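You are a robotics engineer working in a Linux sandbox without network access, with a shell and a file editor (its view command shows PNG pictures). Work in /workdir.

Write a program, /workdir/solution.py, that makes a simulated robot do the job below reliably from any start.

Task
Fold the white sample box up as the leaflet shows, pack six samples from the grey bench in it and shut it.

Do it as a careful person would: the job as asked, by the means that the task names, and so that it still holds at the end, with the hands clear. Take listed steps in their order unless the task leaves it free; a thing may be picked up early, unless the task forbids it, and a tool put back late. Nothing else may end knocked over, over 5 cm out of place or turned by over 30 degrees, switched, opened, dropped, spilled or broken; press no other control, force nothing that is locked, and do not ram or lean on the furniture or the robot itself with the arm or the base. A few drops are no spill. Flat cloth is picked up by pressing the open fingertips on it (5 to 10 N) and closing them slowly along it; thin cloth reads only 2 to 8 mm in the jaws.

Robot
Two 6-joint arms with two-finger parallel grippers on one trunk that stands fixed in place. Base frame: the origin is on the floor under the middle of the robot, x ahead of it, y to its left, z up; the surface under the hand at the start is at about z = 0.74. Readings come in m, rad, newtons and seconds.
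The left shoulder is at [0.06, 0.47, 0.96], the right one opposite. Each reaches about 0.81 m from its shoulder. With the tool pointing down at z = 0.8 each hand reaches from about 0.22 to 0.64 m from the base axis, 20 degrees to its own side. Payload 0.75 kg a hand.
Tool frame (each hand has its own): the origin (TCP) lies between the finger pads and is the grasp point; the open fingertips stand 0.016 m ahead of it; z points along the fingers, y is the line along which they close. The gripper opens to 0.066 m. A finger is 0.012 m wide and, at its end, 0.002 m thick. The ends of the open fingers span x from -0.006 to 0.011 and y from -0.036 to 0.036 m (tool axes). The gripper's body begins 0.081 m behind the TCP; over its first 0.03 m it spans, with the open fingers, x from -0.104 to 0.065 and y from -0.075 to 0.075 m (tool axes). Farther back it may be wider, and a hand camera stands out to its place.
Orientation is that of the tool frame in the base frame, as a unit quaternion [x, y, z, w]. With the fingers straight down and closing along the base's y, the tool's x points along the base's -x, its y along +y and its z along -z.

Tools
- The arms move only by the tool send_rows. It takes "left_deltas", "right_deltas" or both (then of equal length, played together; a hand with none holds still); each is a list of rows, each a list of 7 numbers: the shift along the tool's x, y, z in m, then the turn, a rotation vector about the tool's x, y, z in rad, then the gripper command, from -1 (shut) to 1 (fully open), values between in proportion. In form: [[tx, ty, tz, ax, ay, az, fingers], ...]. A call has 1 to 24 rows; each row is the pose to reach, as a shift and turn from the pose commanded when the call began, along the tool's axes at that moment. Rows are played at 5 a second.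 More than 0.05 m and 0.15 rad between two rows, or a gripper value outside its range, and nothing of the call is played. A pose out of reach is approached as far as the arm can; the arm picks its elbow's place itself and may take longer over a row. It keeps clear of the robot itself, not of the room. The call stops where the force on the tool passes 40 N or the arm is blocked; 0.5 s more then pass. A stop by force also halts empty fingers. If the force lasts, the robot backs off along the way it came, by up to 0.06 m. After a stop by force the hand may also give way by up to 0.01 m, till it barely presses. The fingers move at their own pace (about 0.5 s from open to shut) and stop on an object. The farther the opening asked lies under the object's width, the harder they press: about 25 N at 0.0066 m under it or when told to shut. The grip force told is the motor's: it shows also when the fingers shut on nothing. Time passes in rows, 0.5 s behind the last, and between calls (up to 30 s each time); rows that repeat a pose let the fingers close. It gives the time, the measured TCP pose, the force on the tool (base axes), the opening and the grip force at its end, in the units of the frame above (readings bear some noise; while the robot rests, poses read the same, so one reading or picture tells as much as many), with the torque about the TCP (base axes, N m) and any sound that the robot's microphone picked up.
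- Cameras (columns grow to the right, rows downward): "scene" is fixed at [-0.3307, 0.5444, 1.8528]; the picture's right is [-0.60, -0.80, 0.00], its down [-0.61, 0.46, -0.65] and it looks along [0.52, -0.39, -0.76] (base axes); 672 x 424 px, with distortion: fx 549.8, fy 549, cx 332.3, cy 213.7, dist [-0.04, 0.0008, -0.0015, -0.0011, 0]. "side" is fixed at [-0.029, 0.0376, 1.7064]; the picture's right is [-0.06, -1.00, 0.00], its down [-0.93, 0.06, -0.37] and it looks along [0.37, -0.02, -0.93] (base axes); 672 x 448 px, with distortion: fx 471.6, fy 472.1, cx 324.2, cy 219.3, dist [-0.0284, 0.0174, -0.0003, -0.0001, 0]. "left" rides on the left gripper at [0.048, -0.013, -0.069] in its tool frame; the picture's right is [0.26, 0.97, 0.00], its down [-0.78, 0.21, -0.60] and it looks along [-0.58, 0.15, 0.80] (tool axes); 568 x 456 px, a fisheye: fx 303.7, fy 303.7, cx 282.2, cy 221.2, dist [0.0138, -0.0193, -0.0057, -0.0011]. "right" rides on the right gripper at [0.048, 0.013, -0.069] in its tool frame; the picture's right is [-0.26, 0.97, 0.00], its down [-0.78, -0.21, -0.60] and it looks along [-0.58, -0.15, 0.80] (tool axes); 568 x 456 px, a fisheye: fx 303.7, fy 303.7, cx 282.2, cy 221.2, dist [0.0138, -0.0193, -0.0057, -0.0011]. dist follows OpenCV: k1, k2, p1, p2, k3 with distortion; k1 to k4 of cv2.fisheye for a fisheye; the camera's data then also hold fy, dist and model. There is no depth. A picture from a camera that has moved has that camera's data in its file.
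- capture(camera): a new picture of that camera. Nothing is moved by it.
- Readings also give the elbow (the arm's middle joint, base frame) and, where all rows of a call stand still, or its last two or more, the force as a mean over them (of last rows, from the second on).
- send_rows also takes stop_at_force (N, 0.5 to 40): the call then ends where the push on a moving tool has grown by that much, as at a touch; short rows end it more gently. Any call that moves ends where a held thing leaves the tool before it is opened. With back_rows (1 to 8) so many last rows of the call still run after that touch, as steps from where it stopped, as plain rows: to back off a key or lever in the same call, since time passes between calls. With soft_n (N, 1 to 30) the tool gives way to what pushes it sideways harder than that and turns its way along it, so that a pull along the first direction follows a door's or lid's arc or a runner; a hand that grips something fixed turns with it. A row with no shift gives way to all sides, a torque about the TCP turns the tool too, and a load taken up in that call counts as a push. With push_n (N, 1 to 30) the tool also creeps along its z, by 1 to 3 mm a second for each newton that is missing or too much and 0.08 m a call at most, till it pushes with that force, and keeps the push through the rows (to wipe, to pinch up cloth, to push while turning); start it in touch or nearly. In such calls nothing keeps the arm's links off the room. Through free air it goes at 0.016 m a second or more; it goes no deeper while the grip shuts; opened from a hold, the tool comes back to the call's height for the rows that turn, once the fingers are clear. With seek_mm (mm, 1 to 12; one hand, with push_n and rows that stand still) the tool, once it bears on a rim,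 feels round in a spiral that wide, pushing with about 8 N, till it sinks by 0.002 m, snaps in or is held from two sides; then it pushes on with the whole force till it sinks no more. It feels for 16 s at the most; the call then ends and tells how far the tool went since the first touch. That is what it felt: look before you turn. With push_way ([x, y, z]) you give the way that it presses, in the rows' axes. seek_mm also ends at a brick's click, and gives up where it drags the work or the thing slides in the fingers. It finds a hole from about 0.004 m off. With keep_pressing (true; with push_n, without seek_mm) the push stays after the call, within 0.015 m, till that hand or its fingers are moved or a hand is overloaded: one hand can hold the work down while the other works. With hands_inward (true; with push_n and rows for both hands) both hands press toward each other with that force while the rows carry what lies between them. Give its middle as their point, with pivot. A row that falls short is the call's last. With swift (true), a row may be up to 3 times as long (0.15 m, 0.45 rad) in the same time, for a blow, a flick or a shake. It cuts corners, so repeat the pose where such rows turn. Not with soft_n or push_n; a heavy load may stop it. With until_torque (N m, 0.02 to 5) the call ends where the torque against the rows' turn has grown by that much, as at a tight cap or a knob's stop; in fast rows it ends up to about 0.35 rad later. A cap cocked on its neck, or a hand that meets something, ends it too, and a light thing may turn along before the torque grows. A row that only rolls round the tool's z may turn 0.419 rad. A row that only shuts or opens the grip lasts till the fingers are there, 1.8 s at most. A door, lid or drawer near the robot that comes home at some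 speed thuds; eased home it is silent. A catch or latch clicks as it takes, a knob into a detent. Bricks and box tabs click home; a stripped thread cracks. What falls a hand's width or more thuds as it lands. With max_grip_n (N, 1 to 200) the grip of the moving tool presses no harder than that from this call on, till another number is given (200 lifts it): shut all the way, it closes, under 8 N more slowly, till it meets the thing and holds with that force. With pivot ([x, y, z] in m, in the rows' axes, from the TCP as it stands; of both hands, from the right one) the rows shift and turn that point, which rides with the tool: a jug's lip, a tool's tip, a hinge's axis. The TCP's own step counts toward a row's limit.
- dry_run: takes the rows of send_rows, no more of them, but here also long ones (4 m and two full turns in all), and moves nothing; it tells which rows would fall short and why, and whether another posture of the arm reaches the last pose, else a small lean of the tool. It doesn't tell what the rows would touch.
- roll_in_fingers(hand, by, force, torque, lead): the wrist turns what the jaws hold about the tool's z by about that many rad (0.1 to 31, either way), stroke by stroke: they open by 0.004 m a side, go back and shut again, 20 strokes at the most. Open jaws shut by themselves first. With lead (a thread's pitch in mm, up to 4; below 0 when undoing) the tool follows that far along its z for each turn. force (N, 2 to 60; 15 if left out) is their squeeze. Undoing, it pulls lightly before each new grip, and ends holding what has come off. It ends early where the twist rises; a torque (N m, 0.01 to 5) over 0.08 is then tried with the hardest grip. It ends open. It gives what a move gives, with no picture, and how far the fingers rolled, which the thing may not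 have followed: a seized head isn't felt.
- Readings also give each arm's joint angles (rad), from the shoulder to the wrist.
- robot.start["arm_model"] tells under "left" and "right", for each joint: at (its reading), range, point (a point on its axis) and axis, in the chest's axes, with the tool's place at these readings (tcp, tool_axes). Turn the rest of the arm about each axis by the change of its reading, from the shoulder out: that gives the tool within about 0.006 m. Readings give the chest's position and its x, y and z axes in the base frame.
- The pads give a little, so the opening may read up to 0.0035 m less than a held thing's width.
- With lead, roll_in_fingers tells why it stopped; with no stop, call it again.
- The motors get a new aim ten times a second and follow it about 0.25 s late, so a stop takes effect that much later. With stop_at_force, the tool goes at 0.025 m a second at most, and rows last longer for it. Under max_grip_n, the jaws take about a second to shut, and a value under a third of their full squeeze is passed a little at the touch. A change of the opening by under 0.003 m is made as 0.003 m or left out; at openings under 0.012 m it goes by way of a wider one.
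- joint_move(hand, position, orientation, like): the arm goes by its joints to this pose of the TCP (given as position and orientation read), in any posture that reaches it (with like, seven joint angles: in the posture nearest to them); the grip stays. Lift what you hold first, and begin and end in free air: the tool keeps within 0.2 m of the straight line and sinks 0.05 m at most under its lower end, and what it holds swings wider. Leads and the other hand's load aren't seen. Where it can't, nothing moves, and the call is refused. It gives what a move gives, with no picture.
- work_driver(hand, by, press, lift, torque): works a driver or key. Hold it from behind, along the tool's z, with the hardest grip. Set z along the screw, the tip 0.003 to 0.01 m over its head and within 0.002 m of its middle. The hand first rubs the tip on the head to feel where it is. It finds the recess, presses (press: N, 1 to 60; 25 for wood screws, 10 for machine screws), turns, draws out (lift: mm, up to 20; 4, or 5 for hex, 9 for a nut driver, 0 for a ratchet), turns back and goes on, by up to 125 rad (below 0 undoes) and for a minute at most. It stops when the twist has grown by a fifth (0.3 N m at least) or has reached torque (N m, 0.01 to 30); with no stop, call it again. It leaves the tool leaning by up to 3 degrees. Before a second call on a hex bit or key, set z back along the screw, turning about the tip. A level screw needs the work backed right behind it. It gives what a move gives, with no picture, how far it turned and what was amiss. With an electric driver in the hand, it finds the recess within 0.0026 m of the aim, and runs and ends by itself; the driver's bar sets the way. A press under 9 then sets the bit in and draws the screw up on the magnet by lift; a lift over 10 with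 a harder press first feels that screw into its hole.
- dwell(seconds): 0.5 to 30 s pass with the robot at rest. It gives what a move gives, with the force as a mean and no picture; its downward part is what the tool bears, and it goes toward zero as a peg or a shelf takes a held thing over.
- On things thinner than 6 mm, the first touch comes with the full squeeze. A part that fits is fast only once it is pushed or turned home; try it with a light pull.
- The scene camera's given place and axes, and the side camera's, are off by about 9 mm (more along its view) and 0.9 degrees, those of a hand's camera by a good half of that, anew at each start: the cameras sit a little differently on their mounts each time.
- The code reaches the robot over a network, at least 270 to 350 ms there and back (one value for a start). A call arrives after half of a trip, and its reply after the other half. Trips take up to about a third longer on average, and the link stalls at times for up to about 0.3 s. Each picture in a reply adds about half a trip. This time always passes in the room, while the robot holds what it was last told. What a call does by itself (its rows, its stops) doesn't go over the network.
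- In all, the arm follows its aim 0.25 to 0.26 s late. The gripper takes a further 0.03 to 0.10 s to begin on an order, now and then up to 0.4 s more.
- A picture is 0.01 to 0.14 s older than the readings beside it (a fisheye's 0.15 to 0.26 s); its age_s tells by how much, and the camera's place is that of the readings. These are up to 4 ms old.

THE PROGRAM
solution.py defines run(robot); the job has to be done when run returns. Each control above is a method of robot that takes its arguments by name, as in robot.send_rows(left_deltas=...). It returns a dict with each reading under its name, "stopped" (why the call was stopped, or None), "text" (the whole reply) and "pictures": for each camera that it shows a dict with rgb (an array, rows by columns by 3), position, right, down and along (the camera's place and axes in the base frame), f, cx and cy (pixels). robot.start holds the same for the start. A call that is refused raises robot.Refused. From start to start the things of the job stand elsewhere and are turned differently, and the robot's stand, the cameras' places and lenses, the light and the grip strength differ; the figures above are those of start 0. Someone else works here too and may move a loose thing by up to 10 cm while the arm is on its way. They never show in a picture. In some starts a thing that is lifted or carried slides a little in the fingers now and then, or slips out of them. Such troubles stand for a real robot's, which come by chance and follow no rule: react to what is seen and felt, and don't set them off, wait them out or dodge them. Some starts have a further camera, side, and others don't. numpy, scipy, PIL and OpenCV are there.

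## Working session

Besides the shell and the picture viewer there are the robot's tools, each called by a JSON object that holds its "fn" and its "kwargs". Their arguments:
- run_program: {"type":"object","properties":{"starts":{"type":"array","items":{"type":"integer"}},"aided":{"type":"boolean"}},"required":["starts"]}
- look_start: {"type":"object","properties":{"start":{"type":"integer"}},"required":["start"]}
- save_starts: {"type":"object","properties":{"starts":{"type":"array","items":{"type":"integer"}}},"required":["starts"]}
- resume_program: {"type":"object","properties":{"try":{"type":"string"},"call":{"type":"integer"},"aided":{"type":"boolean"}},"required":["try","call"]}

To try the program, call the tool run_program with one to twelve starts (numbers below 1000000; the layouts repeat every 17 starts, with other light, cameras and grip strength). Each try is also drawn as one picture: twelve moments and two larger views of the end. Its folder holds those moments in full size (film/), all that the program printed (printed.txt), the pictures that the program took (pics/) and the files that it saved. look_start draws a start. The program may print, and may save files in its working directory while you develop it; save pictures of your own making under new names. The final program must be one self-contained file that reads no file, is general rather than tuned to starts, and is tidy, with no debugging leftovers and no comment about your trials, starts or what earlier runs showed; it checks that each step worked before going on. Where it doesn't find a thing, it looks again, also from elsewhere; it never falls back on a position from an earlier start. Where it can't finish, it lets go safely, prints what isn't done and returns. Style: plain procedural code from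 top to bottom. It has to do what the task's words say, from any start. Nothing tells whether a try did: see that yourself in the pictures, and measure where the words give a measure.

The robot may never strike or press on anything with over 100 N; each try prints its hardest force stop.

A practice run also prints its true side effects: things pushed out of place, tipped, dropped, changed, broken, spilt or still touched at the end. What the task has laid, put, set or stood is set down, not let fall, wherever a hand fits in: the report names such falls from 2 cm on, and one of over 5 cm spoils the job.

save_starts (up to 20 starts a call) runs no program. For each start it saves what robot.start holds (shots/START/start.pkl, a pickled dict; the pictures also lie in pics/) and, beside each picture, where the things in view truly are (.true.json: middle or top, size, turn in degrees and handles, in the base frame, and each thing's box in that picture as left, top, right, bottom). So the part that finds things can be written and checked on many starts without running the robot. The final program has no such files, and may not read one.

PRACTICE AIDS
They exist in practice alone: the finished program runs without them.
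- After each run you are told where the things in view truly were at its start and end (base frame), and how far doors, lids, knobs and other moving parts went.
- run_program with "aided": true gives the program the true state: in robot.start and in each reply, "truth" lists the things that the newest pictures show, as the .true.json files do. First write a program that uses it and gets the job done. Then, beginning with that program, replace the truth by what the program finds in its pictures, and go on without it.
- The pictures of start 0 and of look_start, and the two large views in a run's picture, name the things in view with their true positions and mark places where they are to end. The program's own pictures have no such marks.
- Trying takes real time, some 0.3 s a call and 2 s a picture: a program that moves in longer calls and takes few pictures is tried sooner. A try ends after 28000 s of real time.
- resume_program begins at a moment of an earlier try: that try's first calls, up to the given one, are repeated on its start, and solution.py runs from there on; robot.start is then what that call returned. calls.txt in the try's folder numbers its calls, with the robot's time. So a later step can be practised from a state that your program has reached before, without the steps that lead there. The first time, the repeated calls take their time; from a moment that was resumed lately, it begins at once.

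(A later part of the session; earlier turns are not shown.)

```bash
cd /workdir; cat src/d_job.py src/x_dev.py exp.py
```

```text
# ---------------------------------------------------------------- looking

def look(camera):
    """Take a picture and bring the estimate into line with it."""
    pic = picture(camera)
    result = fit(pic, box_edges, card_step, (12, 8, 5, 3, 3), best_guess(pic))
    if result["good"].sum() > 30:
        accept(result)
    return pic


def on_box(x, y, z=0):
    return put(box_pose(), np.array([x, y, z]) * MM)


def box_way(x, y, z=0):
    return box_pose()[:3, :3] @ unit([x, y, z])


def own_side(hand):
    return np.sign(SHOULDER[hand][1])


def withdraw(hand):
    travel(hand, pose_at([0.33, 0.33 * own_side(hand), 0.98], -Z, Y))


def survey():
    """Find the blank, and learn from it where the hands and cameras truly are."""
    pics = [prepare(name, pic) for name, pic in S["robot"].start["pictures"].items()]
    for pic in pics:
        if pic["camera"] in HANDS:
            accept(fit(pic, finger_edges, finger_step, (20, 12, 6, 3, 3), noise=1))
    S["x"][SLOT["box"]] = [0, 0, 0, 0.4, 0.2, 0]
    search_box(pics, range(-60, 61, 4))
    for hand in HANDS:
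        swing(hand, where(hand))
    withdraw("right")
    for target, along, closing in (((0, 0), (0, 0, -1), Y), ((0, 30), (0, -0.3, -1), X), ((-20, 20), (0.4, 0, -1), X + Y), ((0, 0), (0, -0.2, -1), Y - X)):
        travel("left", view_pose("left", on_box(*target), 0.21, along, closing))
        look("left")
    withdraw("left")
    for along, closing in (((0.3, 0.6, -1), Y - X), ((0.2, 0.7, -1), Y), ((0.3, 0.4, -1), 0.3 * Y - X)):
        travel("right", view_pose("right", on_box(0, -110), 0.25, along, closing))
        look("right")


# ---------------------------------------------------------------- samples

BODY = np.array([(x, y, z) for z, xs, ys in ((-76, (-22, 22), (-75, 75)), (-69, (65,), (-25, 25)), (-85, (-104,), (-22, 22)))
                 for x in xs for y in ys]) * MM


def room_gap(T):
    """How far the hand's body keeps from the robot's platform and from the leaflet."""
    x, y, z = put(T, BODY).T
    return min(np.maximum(x - 0.18, z - 0.83).min(), np.maximum(0.585 + 0.55 * (z - BENCH) - x, -0.12 - y).min())


def reach_slack(hand, T):
    q = solve(hand, T, None)
    return slack(q) - 20 * np.linalg.norm(true_tool(hand, q)[:3, 3] - T[:3, 3])


def find_samples():
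    """All six samples, from as many views as it takes."""
    found = []
    for x, y in ((0.44, -0.12), (0.53, -0.33), (0.54, -0.06), (0.36, -0.08), (0.4, -0.33), (0.62, -0.2), (0.44, 0.02), (0.3, -0.2)):
        target = np.array([x, y, BENCH])
        outward = unit((target - SHOULDER["right"]) * [1, 1, 0])
        travel("right", view_pose("right", target, 0.3, -Z + 0.1 * outward, np.cross(Z, outward)), JAW)
        for T in samples_in(picture("right")):
            found = [F for F in found if np.linalg.norm(F[:3, 3] - T[:3, 3]) > 0.035] + [T]
        if len(found) == 6:
            return found
    raise Stuck(f"I see {len(found)} samples, not six")


def sample_grip(sample, others):
    """The handiest grip on a sample, as a pose in its frame; None if it is out of reach."""
    best, grip = 0, None
    for yaw in (0, 90, 180, 270):
        for lean in range(-30, 31, 10):
            for roll in (-8, 0, 8):
                R = turn(Z, yaw) @ turn(X, lean) @ turn(Y, roll)
                G = pose_at(Z * 0.008, -R[:, 2], R[:, 0])
                T = sample @ G
                fingers = put(T, [TIP + Y * 0.037, TIP - Y * 0.037])
                free = min([(abs(put(inv(O), fingers))[:, :2] - SAMPLE[:2] / 2).max(1).min() for O in others], default=1)
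                score = 100 - abs(lean) / 2 - 2 * abs(roll) - 20 * (yaw % 180 > 0) - 5000 * max(0, 0.01 - free) - 40 * (T[0, 0] > 0)
                if score > best and room_gap(T) > 0.015 and reach_slack("right", T) > 0.08:
                    best, grip = score, G
    return grip


def see_sample(sample):
    """The sample nearest to where this one was, in a new picture; None if there is none about."""
    seen = [T for T in samples_in(picture("right")) if np.linalg.norm(T[:3, 3] - sample[:3, 3]) < 0.03]
    if seen:
        return seen[0] if seen[0][:3, 0] @ sample[:3, 0] > 0 else seen[0] @ frame(turn(Z, 180))


def holding():
    return 0.038 < S["reply"]["right_width"] < 0.06 and S["reply"]["right_grasp_force"] > 5


def pick(sample, others):
    """Take a sample with the right hand. Gives the grip, or None if that failed."""
    grip = sample_grip(sample, others)
    if grip is None:
        towards = unit((SHOULDER["right"] - sample[:3, 3]) * [1, 1, 0])
        T = pose_at(sample[:3, 3] + Z * (SAMPLE[2] + 0.004), -towards - Z, np.cross(-towards, -Z))
        travel("right", shifted(T, Z * 0.015), 0.016)
        slide({"right": T}, frame(p=towards * 0.08), 7)
        return None
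    travel("right", shifted(sample @ grip, Z * 0.06), JAW, 0.07)
    sample = see_sample(sample)
    if sample is None:
        return None
    T = sample @ grip
    rows = [row(P) for P in between(meant("right"), shifted(T, Z * 0.025), 0.015) + between(shifted(T, Z * 0.025), T, 0.008)]
    play({"right": rows + [row(T)] + [row(T, 0)] * 4})
    if holding():
        return grip
    play({"right": [row(meant("right"), JAW)] * 2})


def set_down(T, height):
    """Carry the held sample to a tool pose and let go. False if it was lost on the way."""
    travel("right", shifted(T, Z * 0.012), height=height)
    held, width = holding(), S["reply"]["right_width"]
    if held:
        play({"right": [row(shifted(T, Z * 0.005)), row(T), row(T, force=-3 * Z), row(T, force=-3 * Z)] + [row(T, min(JAW, width + 0.01))] * 3})
    return held


def clear_bench():
    """Put the samples aside, so that the box can come to where both hands reach it."""
    samples = find_samples()
    spots = [frame(turn(Z, 0), [x, y, BENCH]) for y in (-0.375, -0.295) for x in (0.59, 0.51, 0.43, 0.35)]
    for _ in range(20):
        samples.sort(key=lambda T: np.linalg.norm(T[:3, 3] - [0.4, -0.35, BENCH]))
        todo = [T for T in samples if T[1, 3] > -0.28]
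        if not todo:
            return
        sample, others = todo[0], [T for T in samples if T is not todo[0]]
        grip = pick(sample, others)
        if grip is not None:
            places = [spot @ frame(turn(Z, yaw)) for spot in spots for yaw in (0, 180, 90, 270)
                      if all(np.linalg.norm(spot[:3, 3] - T[:3, 3]) > 0.072 for T in others)]
            place = next(P for P in places if reach_slack("right", P @ grip) > 0.1 and (P @ grip)[0, 0] < 0.5)
            if set_down(place @ grip, 0.045):
                samples = others + [place]
                continue
        samples = find_samples()
    raise Stuck("the samples could not be put aside")


# ---------------------------------------------------------------- holding and sliding the box

def slide(poses, motion, press):
    """Press fingertips on something, {hand: pose}, and carry them through a motion along the bench."""
    count = max(len(between(T, motion @ T, 0.012, 2.5)) for T in poses.values())
    paths = {}
    for hand, A in poses.items():
        B = motion @ A
        way = unit(B[:3, 3] - A[:3, 3])
        rows = [row(blend(meant(hand), A, t)) for t in (0.3, 0.55, 0.75, 0.9, 1)] + [row(A, force=-Z * press * k) for k in (0.5, 1, 1)]
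        rows += [row(blend(A, B, t), force=(0.4 * way - Z) * press) for t in np.linspace(0, 1, count + 1)[1:]]
        paths[hand] = rows + [row(B, force=-Z * press)] * 2 + [row(shifted(B, Z * up)) for up in (0, 0.01, 0.025)]
    play(paths)


def pin_pose(hand, x, y, lean):
    side = own_side(hand)
    return pose_at(on_box(x, y, 3 + 5 * np.sin(np.radians(lean))), turn(box_way(-side, 0), lean) @ -Z, box_way(side, 0))


def pin(hand, x, y, lean=30, press=18):
    """Hold the card down with both fingertips."""
    travel(hand, shifted(pin_pose(hand, x, y, lean), Z * 0.02), 0.06)
    look(hand)
    T = pin_pose(hand, x, y, lean)
    play({hand: [row(P) for P in between(meant(hand), T, 0.006)] + [row(T, force=-Z * press * k) for k in (0.3, 0.6, 1)]})


def unpin(hand):
    T = meant(hand)
    play({hand: [row(T, force=-Z * 8), row(T)] + [row(shifted(T, Z * up)) for up in (0.008, 0.02)]})


def shift_box(hand, x, y):
    """Slide the box square to the robot, with its base's middle at x, y. Turning it takes both hands."""
    for _ in range(6):
        travel(hand, shifted(pin_pose(hand, 0, 0, 20), Z * 0.04), JAW)
        look(hand)
        centre, askew = on_box(0, 0), abs(S["x"][SLOT["box"]][2]) > np.radians(2.5)
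        if not askew and np.linalg.norm(centre[:2] - [x, y]) < 0.008:
            return
        if askew and centre[1] < 0.115:
            poses = {"left": pin_pose("left", 0, 190, 15), "right": pin_pose("right", 0, -10, 30)}
            for each, T in poses.items():
                travel(each, shifted(T, Z * 0.03), JAW)
            goal = frame(p=[x, y, BENCH])
        else:
            poses = {hand: pin_pose(hand, 0, 0, 20)}
            goal = frame(box_pose()[:3, :3], [min(x, centre[0]) if askew else x, y, BENCH])
        slide(poses, goal @ inv(box_pose()), 10)
        S["x"][SLOT["box"]] = [0, 0, rotvec(goal[:3, :3])[2], *goal[:2, 3], 0]
        forget_box(0.008, 3)
        for each in set(poses) - {hand}:
            withdraw(each)
    raise Stuck("the box would not slide")


# ---------------------------------------------------------------- flaps that lie flat

# name: the crease's point to work at, the way out to the free edge, the flap's depth
FLAPS = {"left side": ((-96.5, 40), (-1, 0), 45), "right side": ((96.5, 40), (1, 0), 45), "inner wall": ((0, -130), (0, -1), 45.5),
         "left lid wing": ((-92.5, 230), (-1, 0), 36.2), "right lid wing": ((92.5, 230), (1, 0), 36.2), "lid flap": ((0, 279.5), (0, 1), 36.1)}


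def ray(out, degrees):
    """The direction that many degrees up and over from `out`."""
    return out * np.cos(np.radians(degrees)) + Z * np.sin(np.radians(degrees))


def set_fold(name, degrees, spread):
    S["x"][fold_slot(name)] = np.radians(degrees)
    loosen(fold_slot(name), np.radians(spread))


def lift_edge(hand, name, stalk, top=60, press=20, squeeze=12):
    """Start a fold: one fingertip holds the card down behind the crease, the other pinches the edge up."""
    point, way, depth = FLAPS[name]
    inset = 62 - 3 - depth

    def pinch(angle, gap=0.0, force=0.0, push=0.0, lift=0.0, opening=None):
        out, origin = box_way(*way), on_box(*point, 1.5)
        edge = origin + (ray(out, angle) * (depth + gap) + ray(out, angle - 90) * 1.5) * MM
        edge = edge + ray(out, 90 + 0.7 * angle) * 0.0006 * 0
        inner = origin + (-out * inset + Z * (1.5 + 2 * np.sin(np.radians(0.7 * angle)))) * MM
        width = np.linalg.norm(edge - inner)
        T = flipped(pose_at((edge + inner) / 2 + Z * lift, np.cross(np.cross(out, Z), unit(edge - inner)) * -1, edge - inner), stalk)
        return row(T, width if opening is None else opening, -Z * force - out * push, inner + 0.15 * (edge - inner) * (angle == 0))

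    travel(hand, pinch(0, 4, lift=0.03)[0], pinch(0, 4)[1])
    look(hand)
    move(hand, pinch(0, 4, lift=0.005)[0], step=0.01)
    settle(hand, pinch(0, 4, lift=0.005)[0])
    tell("hover", hand)
    play({hand: [pinch(0, 4, lift=0.002), pinch(0, 4), pinch(0, 4, 4), pinch(0, 4, 8), pinch(0, 4, 8), pinch(0, 2, 8), pinch(0, 0, 8), pinch(0, -1, 8)]})
    tell("edge", hand)
    play({hand: [pinch(0, 0, press * k, 4 * k, opening=S["opening"][hand]) for k in (0.7, 1)] + [pinch(0, 0, press, 4, opening=0)] * 4}, max_grip_n=squeeze)
    tell("squeeze", hand)
    play({hand: [pinch(angle, 0, press, 3, opening=0) for angle in np.linspace(0, top, 19)[1:]]})
    tell("lifted", hand)
    play({hand: [pinch(angle, 0, press * k, opening=0) for angle, k in zip(np.linspace(top, top / 2, 5), (1, 1, 0.9, 0.8, 0.7))]
          + [pinch(top / 2, 6, 8), pinch(top / 2, 6, 3), pinch(top / 2, 6), pinch(top / 2, 6, lift=0.005)]})
    T = meant(hand)
    move(hand, shifted(T, -T[:3, 2] * 0.04), step=0.015, max_grip_n=200)
    set_fold(name, 0.6 * (top - 13), 10)
    forget_box(0.002, 1)
    tell("rest", hand)


def press_over(hand, name, stalk, top):
    """Push a started flap over with the inner face of one finger."""
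    point, way, depth = FLAPS[name]
    opening = 0.025

    def push(angle, force=0.0, gap=0.0):
        out, origin = box_way(*way), on_box(*point, 1.5)
        reach = np.interp(angle, [70, 100], [min(12, depth * np.sin(np.radians(first)) - 5), 11])
        tip = origin + (ray(out, angle) * depth + ray(out, angle - 90) * 1.5 - ray(out, max(angle, 85)) * reach + out * gap) * MM
        return row(flipped(finger_at(tip, -Z, -out, opening), stalk), opening, ray(out, max(angle, 45) + 90) * force, tip)

    first = fold_angles()[name]
    travel(hand, shifted(push(first, gap=6)[0], Z * 0.04), opening)
    look(hand)
    first = fold_angles()[name]
    rows = [row(P) for P in between(meant(hand), push(first, gap=6)[0], 0.01)] + [push(first, gap=6), push(first, gap=2)]
    play({hand: rows + [push(angle, min(5, 2 + (angle - first) / 5)) for angle in np.arange(first, 90, 6)]})
    tell("upright", hand)
    play({hand: [push(angle, 5) for angle in np.linspace(90, top, 14)] + [push(top, 5)]})
    tell(f"over {top}", hand)
    picture(hand)
    rest = 0.6 * (top - 13)
    play({hand: [push(angle, 5 * (angle - rest) / (top - rest)) for angle in np.linspace(top, rest - 10, 10)]})
    set_fold(name, rest, 8)
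    forget_box(0.001, 0.5)
    move(hand, shifted(meant(hand), Z * 0.04), step=0.015)
    tell("rest", hand)


import pickle
np.set_printoptions(precision=1, suppress=True, linewidth=200)
LOG = []
RESUME = None
FROM = None
TR = {}


def truth(reply=None):
    for t in (reply or S["reply"]).get("truth", []):
        if t["name"].startswith("white sample box"):
            TR[t["name"][17:] or "base"] = dict(t, clock=S["reply"]["clock"])
    return TR


def true_angles():
    return {n: t["now"] for n, t in truth().items() if "now" in t}


def tell(label, hand=None, names=()):
    if OFFLINE:
        return OFFLINE(label)
    t = truth()
    if "base" not in t:
        return print(f"{S['reply']['clock']:.0f}s {label}")
    b = t["base"]
    s = f"{S['reply']['clock']:.0f}s {label}: box {b['centre'][0]*1000:.0f},{b['centre'][1]*1000:.0f},{b['yaw']:.0f}" + (f" t{b['tilt']}" if b["tilt"] else "") + " " + " ".join(
        "".join(w[0] for w in n.split()) + ("" if v["clock"] == S["reply"]["clock"] else "?") + f"={v['now']:.0f}" for n, v in t.items() if "now" in v and (abs(v["now"]) > 0.6 or n in names))
    fmt = lambda v, d=1: ",".join(f"{x:.{d}f}" for x in v)
    for h in ([hand] if isinstance(hand, str) else hand or []):
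        B = inv(box_pose())
        s += f" |{h[0]} {fmt(put(B @ where(h), TIP) * 1000, 0)} lag {fmt((put(B @ where(h), TIP) - put(B @ meant(h), TIP)) * 1000)} w{S['reply'][h + '_width'] * 1000:.1f} g{S['reply'][h + '_grasp_force']:.0f} F{fmt(np.array(S['reply'][h + '_force']) @ B[:3, :3].T, 0)}"
    print(s)


_note = note
def note(reply):
    _note(reply)
    for line in reply["text"].split("\n"):
        if line and not line.startswith(("left_", "right_", "chest", "clock", "left joints", "right joints", "stops so far")):
            print("   ##", line[:200])
    LOG.append(dict(r={k: v for k, v in reply.items() if k != "pictures"}, q=dict(S["q"]), aim=dict(S["aim"]), goal=dict(S["goal"])))
    return reply


_picture = picture
def picture(name):
    reply = S["robot"].capture(camera=name)
    truth(reply)
    pic = prepare(name, reply["pictures"][name])
    LOG.append(dict(pic={k: v for k, v in pic.items() if k != "grey"}, x=S["x"].copy(), P=S["P"].copy(), truth=reply.get("truth"), mount=S["mount"], clock=S["reply"]["clock"]))
    return pic


def dump():
    pickle.dump(LOG, open("log.pkl", "wb"))


def cheat(*names):
    for n, a in true_angles().items():
        if n in FOLDS and (n in names or not names) and TR[n]["clock"] == S["reply"]["clock"]:
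            S["x"][fold_slot(n)] = np.radians(a)


_look = look
def look(camera):
    pic = _look(camera)
    t = truth().get("base")
    if t and not OFFLINE:
        e = S["x"][SLOT["box"]]
        f = fold_angles()
        bad = " ".join("".join(w[0] for w in n.split()) + f"{f[n]:.0f}/{v:.0f}" for n, v in true_angles().items() if n in f and abs(f[n] - v) > 3)
        d = (e[3:5] - t["centre"][:2]) * 1000
        if bad or abs(d).max() > 2.5 or VERBOSE:
            print(f"   look {camera} err {d[0]:.0f},{d[1]:.0f},{np.degrees(e[2]) - t['yaw']:.1f} {bad}")
    return pic


OFFLINE = VERBOSE = False


class Counting:
    def __init__(self, robot):
        self.robot, self.start, self.Refused = robot, robot.start, robot.Refused

    def __getattr__(self, name):
        def call(**kw):
            CALLS[0] += 1
            return getattr(self.robot, name)(**kw)
        return call


CALLS = [0]
CKPT = {}


def checkpoint(label):
    CKPT[label] = (CALLS[0], pickle.dumps({k: v for k, v in S.items() if k != "robot"}), pickle.dumps(TR))
    print("ckpt", label, CALLS[0])


def restore(robot):
    import base64, zlib
    CALLS[0], state, tr = pickle.loads(zlib.decompress(base64.b64decode(RESUME)))
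    S.update(pickle.loads(state), robot=robot)
    TR.update(pickle.loads(tr))


def run(robot):
    robot = Counting(robot)
    try:
        if RESUME:
            restore(robot)
        experiment(robot)
    finally:
        dump()
        pickle.dump(CKPT, open("ckpt.pkl", "wb"))


CENTRES = np.array([(.417,.175),(.374,.135),(.465,.236),(.448,.249),(.448,.206),(.485,.177),(.41,.166),(.389,.145),(.353,.279),(.435,.215),(.404,.239),(.48,.226),(.533,.207),(.498,.181),(.397,.266),(.396,.194),(.404,.22)])


def layout(robot):
    return int(np.linalg.norm(CENTRES - truth(robot.start)["base"]["centre"][:2], axis=1).argmin())


def two_tips(a, b, xdir):
    y = unit(b - a)
    return pose_at((a + b) / 2, np.cross(xdir, y), y), np.linalg.norm(b - a)


def tips(hand):
    T = inv(box_pose()) @ where(hand); w = S["reply"][hand + "_width"]
    return [put(T, TIP + Y * s * w / 2) * 1000 for s in (-1, 1)]


def probe(hand, name, stalk, press, squeeze, push, top=36, share=0.15):
    point, way, depth = FLAPS[name]
    inset = 62 - 3 - depth
    def pinch(angle, gap=0.0, force=0.0, push=0.0, lift=0.0, opening=None):
        out, origin = box_way(*way), on_box(*point, 1.5)
        edge = origin + (ray(out, angle) * (depth + gap) + ray(out, angle - 90) * 1.5) * MM
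        inner = origin + (-out * inset + Z * (1.5 + 2 * np.sin(np.radians(0.7 * angle)))) * MM
        width = np.linalg.norm(edge - inner)
        T = flipped(pose_at((edge + inner) / 2 + Z * lift, np.cross(np.cross(out, Z), unit(edge - inner)) * -1, edge - inner), stalk)
        return row(T, width if opening is None else opening, -Z * force - out * push, inner + share * (edge - inner) * (angle == 0))
    def say(label, pic=False):
        if pic: picture(hand)
        w3 = np.r_[way, 0]; o = np.r_[point, 0]
        a, b = sorted(tips(hand), key=lambda p: -(p - o) @ w3)
        r = S["reply"]; F = np.array(r[hand + "_force"]) @ box_pose()[:3, :3]
        print(f"  {label:6s} th={true_angles()[name]:.1f} outer {(a - o) @ w3:.1f},{a[2]:.1f} inner {(b - o) @ w3:.1f},{b[2]:.1f} w{r[hand + '_width'] * 1000:.1f} g{r[hand + '_grasp_force']:.1f} F {F @ w3:.0f},{F[2]:.0f}", truth()["base"]["centre"][:2])
    print(name, press, squeeze, push)
    travel(hand, pinch(0, 4, lift=0.03)[0], pinch(0, 4)[1])
    look(hand)
    move(hand, pinch(0, 4, lift=0.005)[0], step=0.01)
    settle(hand, pinch(0, 4, lift=0.005)[0])
    play({hand: [pinch(0, 4, lift=0.002), pinch(0, 4), pinch(0, 4, 4), pinch(0, 4, 8), pinch(0, 4, 8), pinch(0, 2, 8), pinch(0, 0, 8), pinch(0, -1, 8)]})
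    say("edge")
    play({hand: [pinch(0, 0, press * k, push * k, opening=S["opening"][hand]) for k in (0.7, 1)] + [pinch(0, 0, press, push, opening=0)] * 2}, max_grip_n=squeeze)
    say("sq", True)
    for a in range(0, top, 6):
        play({hand: [pinch(angle, 0, press, push, opening=0) for angle in (a + 3, a + 6)]})
        say(f"{a + 6}", a in (0, 12))
        if S["reply"][hand + "_width"] < 0.045: break
    play({hand: [pinch(20, 6, lift=0.015)] * 2}) if S["reply"][hand + "_width"] > 0.045 else None
    T = meant(hand)
    move(hand, shifted(T, Z * 0.04), 0.06, step=0.015, max_grip_n=200)
    forget_box(0.004, 1); cheat(); say("rest")


def experiment(robot):
    probe("left", "right side", -Y, 30, 20, 0)
    probe("left", "left side", -Y, 27, 16, 0, share=0.5)
    probe("left", "right lid wing", -Y, 20, 12, 0, share=0.5)
    probe("left", "left lid wing", -Y, 30, 25, 0, share=0.4)
```

```bash
cd /workdir; cat src/b_see.py src/bb_find.py; cat off.py lg.py mont.py; ls runs; ls start0/pics; ls shots/0 shots/0/pics
```

```text
# ---------------------------------------------------------------- cameras

def given_pose(pic):
    axes = np.array([pic["right"], pic["down"], pic["along"]]).T
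    return frame(Rotation.from_matrix(axes).as_matrix(), pic["position"])


def project(pic, eye, points):
    """Pixels of base-frame points; NaN outside the lens's field."""
    c, k = put(inv(eye), points), pic["dist"]
    r = np.hypot(c[..., 0], c[..., 1]) + 1e-12
    angle = np.arctan2(r, c[..., 2])
    if pic["model"] == "fisheye":
        scale = np.where(angle < 1.03, angle * np.polyval([k[3], k[2], k[1], k[0], 1], angle ** 2) / r, np.nan)
        x, y = c[..., 0] * scale, c[..., 1] * scale
    else:
        depth = np.where(angle < 0.95, c[..., 2], np.nan)
        a, b = c[..., 0] / depth, c[..., 1] / depth
        r2 = a * a + b * b
        scale = np.polyval([k[4], k[1], k[0], 1], r2)
        x = a * scale + 2 * k[2] * a * b + k[3] * (r2 + 2 * a * a)
        y = b * scale + k[2] * (r2 + 2 * b * b) + 2 * k[3] * a * b
    return np.stack([pic["f"] * x + pic["cx"], pic["fy"] * y + pic["cy"]], -1)


def pixel_slopes(pic, eye, points):
    """Pixels of points, and their change per metre along each base axis."""
    pixels = project(pic, eye, points)
    return pixels, np.stack([project(pic, eye, points + 1e-5 * a) - pixels for a in np.eye(3)], -1) / 1e-5


def sample(image, pixels):
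    return ndimage.map_coordinates(image, np.nan_to_num(pixels[..., ::-1], nan=-9).T, order=1, cval=np.nan).T


# ---------------------------------------------------------------- one estimate of arms, cameras and box

SLOT = {"left": slice(0, 48), "right": slice(48, 96), "scene": slice(96, 102), "side": slice(102, 108),
        "jitter": slice(108, 114), "box": slice(114, 120), "folds": slice(120, 134)}
FINGER_EDGES = np.array([[[8.7, 0.1, 16], [13.6, 10.5, -8.2]], [[-1.7, 0, 16], [6.6, 0.1, 16]],
                         [[-19.9, 5.3, -37.2], [-1.7, 0, 16]]]) * MM


def begin_estimate():
    arm = np.tile(np.r_[np.full(3, 0.006), np.full(3, 0.0012)], (8, 1))
    arm[:6, :3] += 0.04 * np.array(AXES)
    arm[0] += [0.008, 0.008, 0, 0.003, 0.003, 0.003]
    arm[7] = [0.008] * 3 + [0.0035] * 3
    fixed = [0.015] * 3 + [0.01] * 3
    spread = np.r_[arm.ravel(), arm.ravel(), fixed, fixed, np.zeros(6), 1e-4, 1e-4, 0.05, 0.02, 0.02, 1e-4, np.full(14, 0.002)]
    S["x"], S["P"] = np.zeros(len(spread)), np.diag(spread ** 2)


def loosen(index, spread):
    """Let some entries of the estimate have changed by about this much."""
    index = np.atleast_1d(np.arange(len(S["x"]))[index])
    S["P"][index, index] += np.square(spread)


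def fold_slot(name):
    return SLOT["folds"].start + FOLDS.index(name)


def box_pose(x=None):
    e = (S["x"] if x is None else x)[SLOT["box"]]
    return frame(spin(Z * e[2]) @ spin([e[0], e[1], 0]), e[3:] + BENCH * Z)


def fold_angles(x=None):
    return dict(zip(FOLDS, np.degrees((S["x"] if x is None else x)[SLOT["folds"]])))


def true_tool(hand, q):
    return chain(hand, q, S["x"][SLOT[hand]])[-1]


def eye_of(pic, x):
    """The camera's true pose, and how each entry of the estimate moves it."""
    name, motion = pic["camera"], np.zeros((6, len(x)))
    e = x[SLOT[name]]
    if name in HANDS:
        frames = chain(name, pic["joints"], e)
        frames.append(frames[-1] @ S["mount"][name] @ small(e[42:]))
    else:
        frames = [given_pose(pic) @ small(e)]
    motion[:, SLOT[name]] = np.hstack([twists(T) for T in frames])
    motion[:, SLOT["jitter"]] = twists(frames[-1])
    return frames[-1] @ small(x[SLOT["jitter"]]), motion


def prepare(name, pic):
    pic = dict(pic, camera=name, grey=cv2.GaussianBlur(pic["rgb"].min(2).astype(np.float32), (0, 0), 0.7))
    pic["white"] = np.percentile(pic["grey"], 98)
    if name in HANDS:
        pic["joints"] = joints_for(name, given_pose(pic) @ inv(S["mount"][name]), S["q"][name])
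        pic["width"] = S["reply"][name + "_width"]
    return pic


def find_steps(pic, pixels, normals, reach, fits):
    """Along each normal, the offset of the strongest fall in brightness that `fits` (inner, outer level)."""
    offsets = np.arange(-np.max(reach) - 3, np.max(reach) + 3.01, 0.5)
    grey = sample(pic["grey"], pixels[:, None] + offsets[None, :, None] * normals[:, None]) / pic["white"]
    offsets = offsets[6:-6]
    fall = np.nan_to_num(grey[:, 4:-8] - grey[:, 8:-4])
    peaks = np.where(fits(grey[:, :-12], grey[:, 12:]) & (fall >= np.roll(fall, 1, 1)) & (fall > np.roll(fall, -1, 1)), fall, 0)
    peaks[:, [0, -1]] = 0
    peaks *= np.clip(1.0 - 0.6 * (offsets / np.reshape(reach, (-1, 1))) ** 2, 0, 1) * (abs(offsets) <= np.reshape(reach, (-1, 1)))
    k, i = peaks.argmax(1).clip(1, len(offsets) - 2), np.arange(len(pixels))
    a, b, c = fall[i, k - 1], fall[i, k], fall[i, k + 1]
    return offsets[k] + np.clip(0.25 * (a - c) / (a - 2 * b + c - 1e-9), -0.5, 0.5), peaks[i, k] > 0.04


def box_edges(pic, x):
    """The box's outline against the bench as the estimate x has it: pixels, normals, and their slopes by x."""
    eye, eye_motion = eye_of(pic, x)
    frames = panel_frames(box_pose(x), fold_angles(x))
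    T = np.array([frames[name] for name in NAMES])[RIM_PANEL]
    points = np.einsum("nij,nj->ni", T[:, :3, :3], RIM_PLACE) + T[:, :3, 3]
    outward, face = np.einsum("nij,nj->ni", T[:, :3, :3], RIM_NORMAL), T[:, :3, 2]
    sight = points - eye[:3, 3]
    across = unit(np.cross(sight, np.cross(outward, face)))
    across *= np.sign((across * outward).sum(1))[:, None]
    points = points + face * CARD / 2 * np.sign((across * face).sum(1))[:, None]
    distance = np.linalg.norm(sight, axis=1)
    beside = unit(points + across * np.maximum(3.5 * distance / pic["f"], 0.002)[:, None] - eye[:3, 3])
    keep = np.isinf(first_hit(frames, eye[:3, 3], beside)[0]) & np.isinf(first_hit(frames, eye[:3, 3], unit(points + across * 0.0008 - eye[:3, 3]))[0])
    pixels, slopes = pixel_slopes(pic, eye, points)
    height, width = pic["grey"].shape
    keep &= (pixels > 4).all(1) & (pixels < [width - 5, height - 5]).all(1)
    points, pixels, slopes, panel = points[keep], pixels[keep], slopes[keep], RIM_PANEL[keep]
    along = np.einsum("nij,nj->ni", slopes, np.cross(outward, face)[keep])
    normals = unit(along[:, ::-1] * [1, -1])
    normals *= np.sign(np.einsum("ni,nij,nj->n", normals, slopes, across[keep]))[:, None]
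    pull = np.einsum("ni,nij->nj", normals, slopes)
    wrench = np.c_[np.cross(points, pull), pull]
    J = -wrench @ eye_motion
    J[:, SLOT["box"]] = wrench @ np.c_[twists(frames["base"])[:, :3], twists(np.eye(4))[:, 3:]]
    for j, name in enumerate(FOLDS):
        point, axis = crease(name)
        axis = frames[name][:3, :3] @ axis
        J[:, fold_slot(name)] = wrench @ np.r_[axis, np.cross(put(frames[name], point), axis)] * CARRIES[panel, j]
    return pixels, normals, J, panel


def card_step(inner, outer):
    return (inner > 0.45) & (outer < 0.8 * inner) & (outer > 0.13)


def finger_edges(pic, x):
    """The outline of a hand's own fingertips in its camera."""
    name = pic["camera"]
    eye = S["mount"][name] @ small(x[SLOT[name]][42:])
    points, ways = [], []
    for side in (-1, 1):
        for (a, b), count in zip(FINGER_EDGES if pic["width"] > 0.01 else FINGER_EDGES[:1], (12, 5, 12)):
            for t in np.linspace(0.15, 0.9, count):
                points.append((a + (b - a) * t + Y * pic["width"] / 2) * [1, side, 1])
                ways.append((b - a) * [1, side, 1] * side)
    points = np.array(points)
    pixels, slopes = pixel_slopes(pic, eye, points)
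    normals = unit(np.einsum("nij,nj->ni", slopes, ways)[:, ::-1] * [-1, 1])
    pull = np.einsum("ni,nij->nj", normals, slopes)
    J = np.zeros((len(points), len(x)))
    J[:, SLOT[name].stop - 6:SLOT[name].stop] = -np.c_[np.cross(points, pull), pull] @ twists(eye)
    return pixels, normals, J, np.zeros(len(points), int)


def finger_step(inner, outer):
    return (outer < 0.4) & (inner > 1.6 * outer)


def fit(pic, edges, fits, reaches, guess=None, noise=0.8):
    """Match model edges with the picture, from coarse to fine. Gives the new estimate and what matched."""
    prior, P = S["x"].copy(), S["P"].copy()
    jitter = SLOT["jitter"]
    prior[jitter], P[jitter], P[:, jitter] = 0, 0, 0
    P[jitter, jitter] = np.diag(np.square([0.0015] * 3 + [0.0004] * 3))
    x = prior.copy() if guess is None else guess.copy()
    for reach in reaches:
        pixels, normals, J, panel = edges(pic, x)
        if len(pixels) < 8:
            return dict(x=prior, P=P, panel=panel, good=np.zeros(len(panel), bool), pixels=pixels)
        miss, found = find_steps(pic, pixels, normals, reach, fits)
        new = x
        for _ in range(4):
            weight = found / (1 + ((miss - J @ (new - x)) / (reach / (2 if new is x else 5))) ** 2) / max(noise, reach / 5) ** 2
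            gain = np.linalg.solve(np.eye(len(x)) + P @ (J.T * weight) @ J, P)
            new = prior + gain @ (J.T @ (weight * (miss + J @ (x - prior))))
        good = found & (abs(miss - J @ (new - x)) < 1.2)
        x = new
    return dict(x=x, P=(gain + gain.T) / 2, panel=panel, good=good, pixels=pixels)


def accept(result):
    S["x"], S["P"] = result["x"], result["P"]


def best_guess(pic, tries=1500):
    """Among estimates drawn from the uncertainty, the one whose outline best parts white from dark."""
    pixels, normals, J, _ = box_edges(pic, S["x"])
    if len(pixels) < 8:
        return S["x"]
    white = cv2.GaussianBlur(np.clip((pic["grey"] / pic["white"] - 0.45) / 0.25, 0, 1), (0, 0), 2)
    values, vectors = np.linalg.eigh(S["P"])
    draws = vectors * np.sqrt(values.clip(0)) @ np.random.default_rng(0).normal(size=(len(values), tries))
    best = np.zeros(len(values))
    for scale in (1, 0.5, 0.25, 0.1):
        steps = best[:, None] + draws * scale * np.linspace(0, 1.2, tries)
        at = pixels[::2, None] + normals[::2, None] * (J[::2] @ steps)[..., None]
        edge = normals[::2, None] * 4
        best = steps[:, np.nansum(sample(white, at - edge) - sample(white, at + edge), 0).argmax()]
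    return S["x"] + best


# ---------------------------------------------------------------- finding things

CELL = 0.002
GRID = np.stack(np.meshgrid(np.arange(0.05, 0.85, CELL), np.arange(-0.55, 0.75, CELL), indexing="ij"), -1)
SAMPLE = np.array([0.046, 0.056, 0.018])


def from_above(pic, image, height=0.0, coarse=1):
    """An image of this camera laid out on a level plane over the bench; zero where it isn't seen."""
    grid = GRID[::coarse, ::coarse]
    pixels = project(pic, eye_of(pic, S["x"])[0], np.dstack([grid, np.full(grid.shape[:2], BENCH + height)]))
    return cv2.remap(image.astype(np.float32), np.nan_to_num(pixels, nan=-9).astype(np.float32), None, cv2.INTER_LINEAR)


def search_box(pics, yaws):
    """Put the box where its shape covers most white and least grey in these pictures."""
    levels = [from_above(pic, np.interp(pic["grey"] / pic["white"], [0.15, 0.28, 0.5, 0.68], [0, -1, -1, 1]), coarse=3) for pic in pics]
    centre, best = box_pose()[:3, 3], (-np.inf,)
    for yaw in yaws:
        frames, score = panel_frames(frame(turn(Z, yaw), centre), fold_angles()), 0
        for pic, level in zip(pics, levels):
            eye, shape = given_pose(pic)[:3, 3], np.zeros((141, 141), np.float32)
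            for name in NAMES:
                corners = put(frames[name], np.c_[np.array(PANELS[name][3]) * MM, np.zeros(len(PANELS[name][3]))])
                shadow = eye + (corners - eye) * ((BENCH - eye[2]) / np.minimum(corners[:, 2:] - eye[2], -0.02))
                cv2.fillPoly(shape, [np.round((shadow - centre)[:, 1::-1] / (3 * CELL) + 70).astype(np.int32)], 1)
            ring = cv2.dilate(shape, np.ones((9, 9))) - shape
            score = score + cv2.filter2D(level, -1, shape - ring, borderType=cv2.BORDER_CONSTANT)
        score[GRID[::3, ::3, 0] > 0.63] = -np.inf
        cell = np.unravel_index(score.argmax(), score.shape)
        best = max(best, (score[cell], yaw, *GRID[::3, ::3][cell]))
    S["x"][SLOT["box"]] = [0, 0, np.radians(best[1]), best[2], best[3], 0]
    forget_box(0.015, 3)


def forget_box(shift, degrees):
    """The box may have slid and turned by about this much."""
    loosen(SLOT["box"], [0, 0, np.radians(degrees), shift, shift, 0])


def wood_in(pic):
    """How much each pixel looks like wood rather than bench, card or robot, from 0 to 1."""
    colour = cv2.GaussianBlur(pic["rgb"].astype(np.float32), (0, 0), 0.8) + 8
    warmth = np.log(colour[..., 0] / colour[..., 2])
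    lit = (pic["grey"] > 0.25 * pic["white"]) & (warmth < np.percentile(warmth, 70))
    return np.clip((warmth - np.median(warmth[lit]) - 0.2) / 0.2, 0, 1) * np.clip((colour[..., 0] - 26) / 8, 0, 1)


def samples_in(pic):
    """The labelled wooden blocks in a picture, as frames on the bench with x across their short side."""
    wood, area = wood_in(pic), np.s_[50:330, 30:400]
    top, foot = from_above(pic, wood, SAMPLE[2])[area], from_above(pic, wood)[area]
    bright = from_above(pic, pic["grey"], SAMPLE[2])[area]
    pale = np.clip((bright / (cv2.medianBlur(bright.astype(np.uint8), 61) + 10.0) - 0.9) / 0.5, 0, 1).astype(np.float32) * (1 - top)
    offsets = np.moveaxis(np.mgrid[-23:24, -23:24], 0, -1) * CELL
    best, yaws = np.zeros(top.shape), np.zeros(top.shape)
    for yaw in range(0, 360, 5):
        across, along = np.moveaxis(offsets @ turn(Z, yaw)[:2, :2], -1, 0)
        outside = np.maximum(abs(across) - SAMPLE[0] / 2, abs(along) - SAMPLE[1] / 2)
        body, label, ring = (np.float32(mask / mask.sum()) for mask in (
            (outside < 0) & (along < 0.008), (abs(across) < 0.018) & (abs(along - 0.0165) < 0.006), (outside > 0) & (outside < 0.008)))
        score = cv2.filter2D(top, -1, body - 0.3 * label) - 1.3 * cv2.filter2D(np.minimum(top, foot), -1, ring)
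        score *= np.sqrt(np.clip(cv2.filter2D(pale, -1, label - ring) / 0.6, 0, 1))
        yaws[score > best], best = yaw, np.maximum(best, score)
    best[(GRID[area][..., 0] > 0.64) & (GRID[area][..., 1] > -0.12)] = 0
    found = []
    while best.max() > 0.72:
        cell = np.unravel_index(best.argmax(), best.shape)
        found.append(frame(turn(Z, yaws[cell]), [*GRID[area][cell], BENCH]))
        best[np.linalg.norm(GRID[area] - GRID[area][cell], axis=2) < 0.052] = 0
    return found
# offline kinematic check: python3 off.py  (runs offline(robot) of exp.py against a perfectly tracking fake robot)
import glob,pickle,sys
from scipy.spatial import cKDTree
exec(''.join(open(f).read() for f in sorted(glob.glob('src/[a-x]*_*.py')))+open(sys.argv[1] if len(sys.argv)>1 else 'exp.py').read())
def boxpts(x,y,z,d=10):
    g=[np.linspace(a,b,max(2,int((b-a)/d)+1)) for a,b in (x,y,z)]
    return np.stack(np.meshgrid(*g),-1).reshape(-1,3)
BODYP=np.r_[boxpts((-22,22),(-75,75),(-103,-76)),boxpts((-104,-60),(-22,22),(-125,-85)),boxpts((-60,30),(-30,30),(-200,-103),15),boxpts((38,65),(-22,22),(-80,-59))]*MM
def fingers(w):
    P=[]
    for z in np.linspace(8,-76,15):
        d=16-z; hx=min(28,5+d*0.34); t=min(28,1.5+d*0.45)
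        P+=[(3.5*(d<30)+sx*hx,s*(w*500+y),z) for s in(-1,1) for sx in(-1,0,1) for y in (d*0.087,t)]
    return np.array(P)*MM
W={}
class Fake:
    Refused=Exception
    def __init__(s):
        s.start=pickle.load(open('shots/7/start.pkl','rb')); s.n=0; s.t=0
    def reply(s):
        r={'stopped':None,'text':'','clock':s.t}
        for h in HANDS:
            q=S['goal'][h]; r[h+'_joint angles']=np.insert(q,2,0); r[h+'_position']=told(h,q)[:3,3]; r[h+'_width']=max(S['opening'][h],0.045 if S.get('fakehold') else 0); r[h+'_grasp_force']=20
        return r
    def send_rows(s,**k):
        for h in HANDS:
            rows=k.get(h+'_deltas')
            if rows:
                s.t+=len(rows)*.2+.9; prev=np.eye(4)
                for r in rows:
                    T=frame(spin(r[3:6]),r[:3]); d=inv(prev)@T; prev=T
                    if np.linalg.norm(d[:3,3])>.05 or np.linalg.norm(rotvec(d[:3,:3]))>.15: print('!!! STEP',h,np.linalg.norm(d[:3,3]),np.linalg.norm(rotvec(d[:3,:3])))
        return s.reply()
    def joint_move(s,**k): return s.reply()
    def dwell(s,**k): return s.reply()
def low(k,v,extra=''):
    if v<W.get(k,(9,))[0]: W[k]=(v,extra)
def cloud(h,T,w): return put(T,np.r_[BODYP,fingers(w)])
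_play=play
def play(paths,**o):
    for h,path in paths.items():
        oh=HANDS[h=='left']; tree=cKDTree(cloud(oh,meant(oh),S['opening'][oh])); w=S['opening'][h]; q=S['goal'][h]
        fr=panel_frames(box_pose(),fold_angles())
        bp=cKDTree(np.concatenate([put(fr[n],RIM_PLACE[RIM_PANEL==i]) for i,n in enumerate(NAMES)]))
        for T,op,_ in path:
            w=w if op is None else op; q=solve(h,T,q); j=np.minimum(q-LOW,HIGH-q)
            low('slack',j.min(),f'{h[0]}{j.argmin()+1}'); low('pitch',abs(q[4]),h[0]); low('miss',-np.linalg.norm(true_tool(h,q)[:3,3]-T[:3,3]),h[0])
            B=put(T,BODYP); low('bench',B[:,2].min()-BENCH,h[0]); low('room',room_gap(T),h[0]); low('hands',tree.query(cloud(h,T,w))[0].min()); low('box',bp.query(B)[0].min(),h[0])
    return _play(paths,**o)
def OFFLINE(label):
    if W: print(f"{S['robot'].t:4.0f} {label:12s}",' '.join(f"{k} {v*(1 if k in('slack','pitch') else 1000):.{2 if k in('slack','pitch') else 0}f}{e}" for k,(v,e) in W.items()))
    W.clear()
picture=look=lambda c:None
settle=lambda *a,**k:None
r=Fake(); begin(r)
for h in HANDS: S['aim'][h]=told(h,S['q'][h])
offline(r)
import glob,pickle,json,sys,time
exec(''.join(open(f).read() for f in sorted(glob.glob('/workdir/src/[a-w]*_*.py'))))
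from mont import montage
np.set_printoptions(precision=2,suppress=True,linewidth=180)
def load(run,start): return pickle.load(open(f'/workdir/runs/{int(run):03d}_start{start}/log.pkl','rb'))
def pics(log,cam=None): return [e for e in log if 'pic' in e and cam in (None,e['pic']['camera'])]
def use(e):
    S.update(x=e['x'].copy(),P=e['P'].copy(),mount=e['mount'])
    p=dict(e['pic']); p['grey']=cv2.GaussianBlur(p['rgb'].min(2).astype(np.float32),(0,0),0.7); return p
def things(e,name): return [t for t in e['truth'] or [] if t['name']==name]
import sys,cv2,numpy as np,glob,os
def montage(files,cols=3,scale=1.0,out='tmp/a.png',gamma=1.0,labels=None):
    ims=[]
    for i,f in enumerate(files):
        im=cv2.imread(f) if isinstance(f,str) else f
        if gamma!=1: im=(255*(im/255.)**gamma).astype(np.uint8)
        im=cv2.resize(im,None,fx=scale,fy=scale,interpolation=cv2.INTER_AREA if scale<1 else cv2.INTER_CUBIC)
        lab=labels[i] if labels else (os.path.basename(f)[:-4] if isinstance(f,str) else '')
        cv2.putText(im,lab,(3,14),0,0.5,(0,255,255),1)
        ims.append(im)
    H=max(i.shape[0] for i in ims);W=max(i.shape[1] for i in ims)
    ims=[cv2.copyMakeBorder(i,0,H-i.shape[0],0,W-i.shape[1],cv2.BORDER_CONSTANT) for i in ims]
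    while len(ims)%cols: ims.append(ims[0]*0)
    cv2.imwrite(out,np.vstack([np.hstack(ims[r:r+cols]) for r in range(0,len(ims),cols)]))
if __name__=='__main__':
    run=glob.glob(f'runs/{int(sys.argv[1]):03d}_*')[0]
    cols=int(sys.argv[2]);scale=float(sys.argv[3]);gamma=float(sys.argv[4])
    files=[]
    for p in sys.argv[5:]:
        files+=sorted(glob.glob(f'{run}/pics/{p}*.png')) or sorted(glob.glob(f'{run}/{p}*.png'))
    montage(files,cols,scale,gamma=gamma)
002_start0
003_start1
004_start1
004_start7
005_start1
006_start4
007_start11
007_start3
007_start4
008_start11
008_start4
009_start11
009_start4
010_start11
010_start4
011_start11
011_start4
012_start11
013_start11
014_start11
015_start2
015_start7
016_start2
016_start7
017_start2
017_start7
018_start7
019_start7
000_left.json
000_left.png
000_right.json
000_right.png
000_scene.json
000_scene.png
000_side.json
000_side.png
shots/0:
pics
start.pkl

shots/0/pics:
000_left.json
000_left.png
000_left.true.json
000_right.json
000_right.png
000_right.true.json
000_scene.json
000_scene.png
000_scene.true.json
000_side.json
000_side.png
000_side.true.json
```

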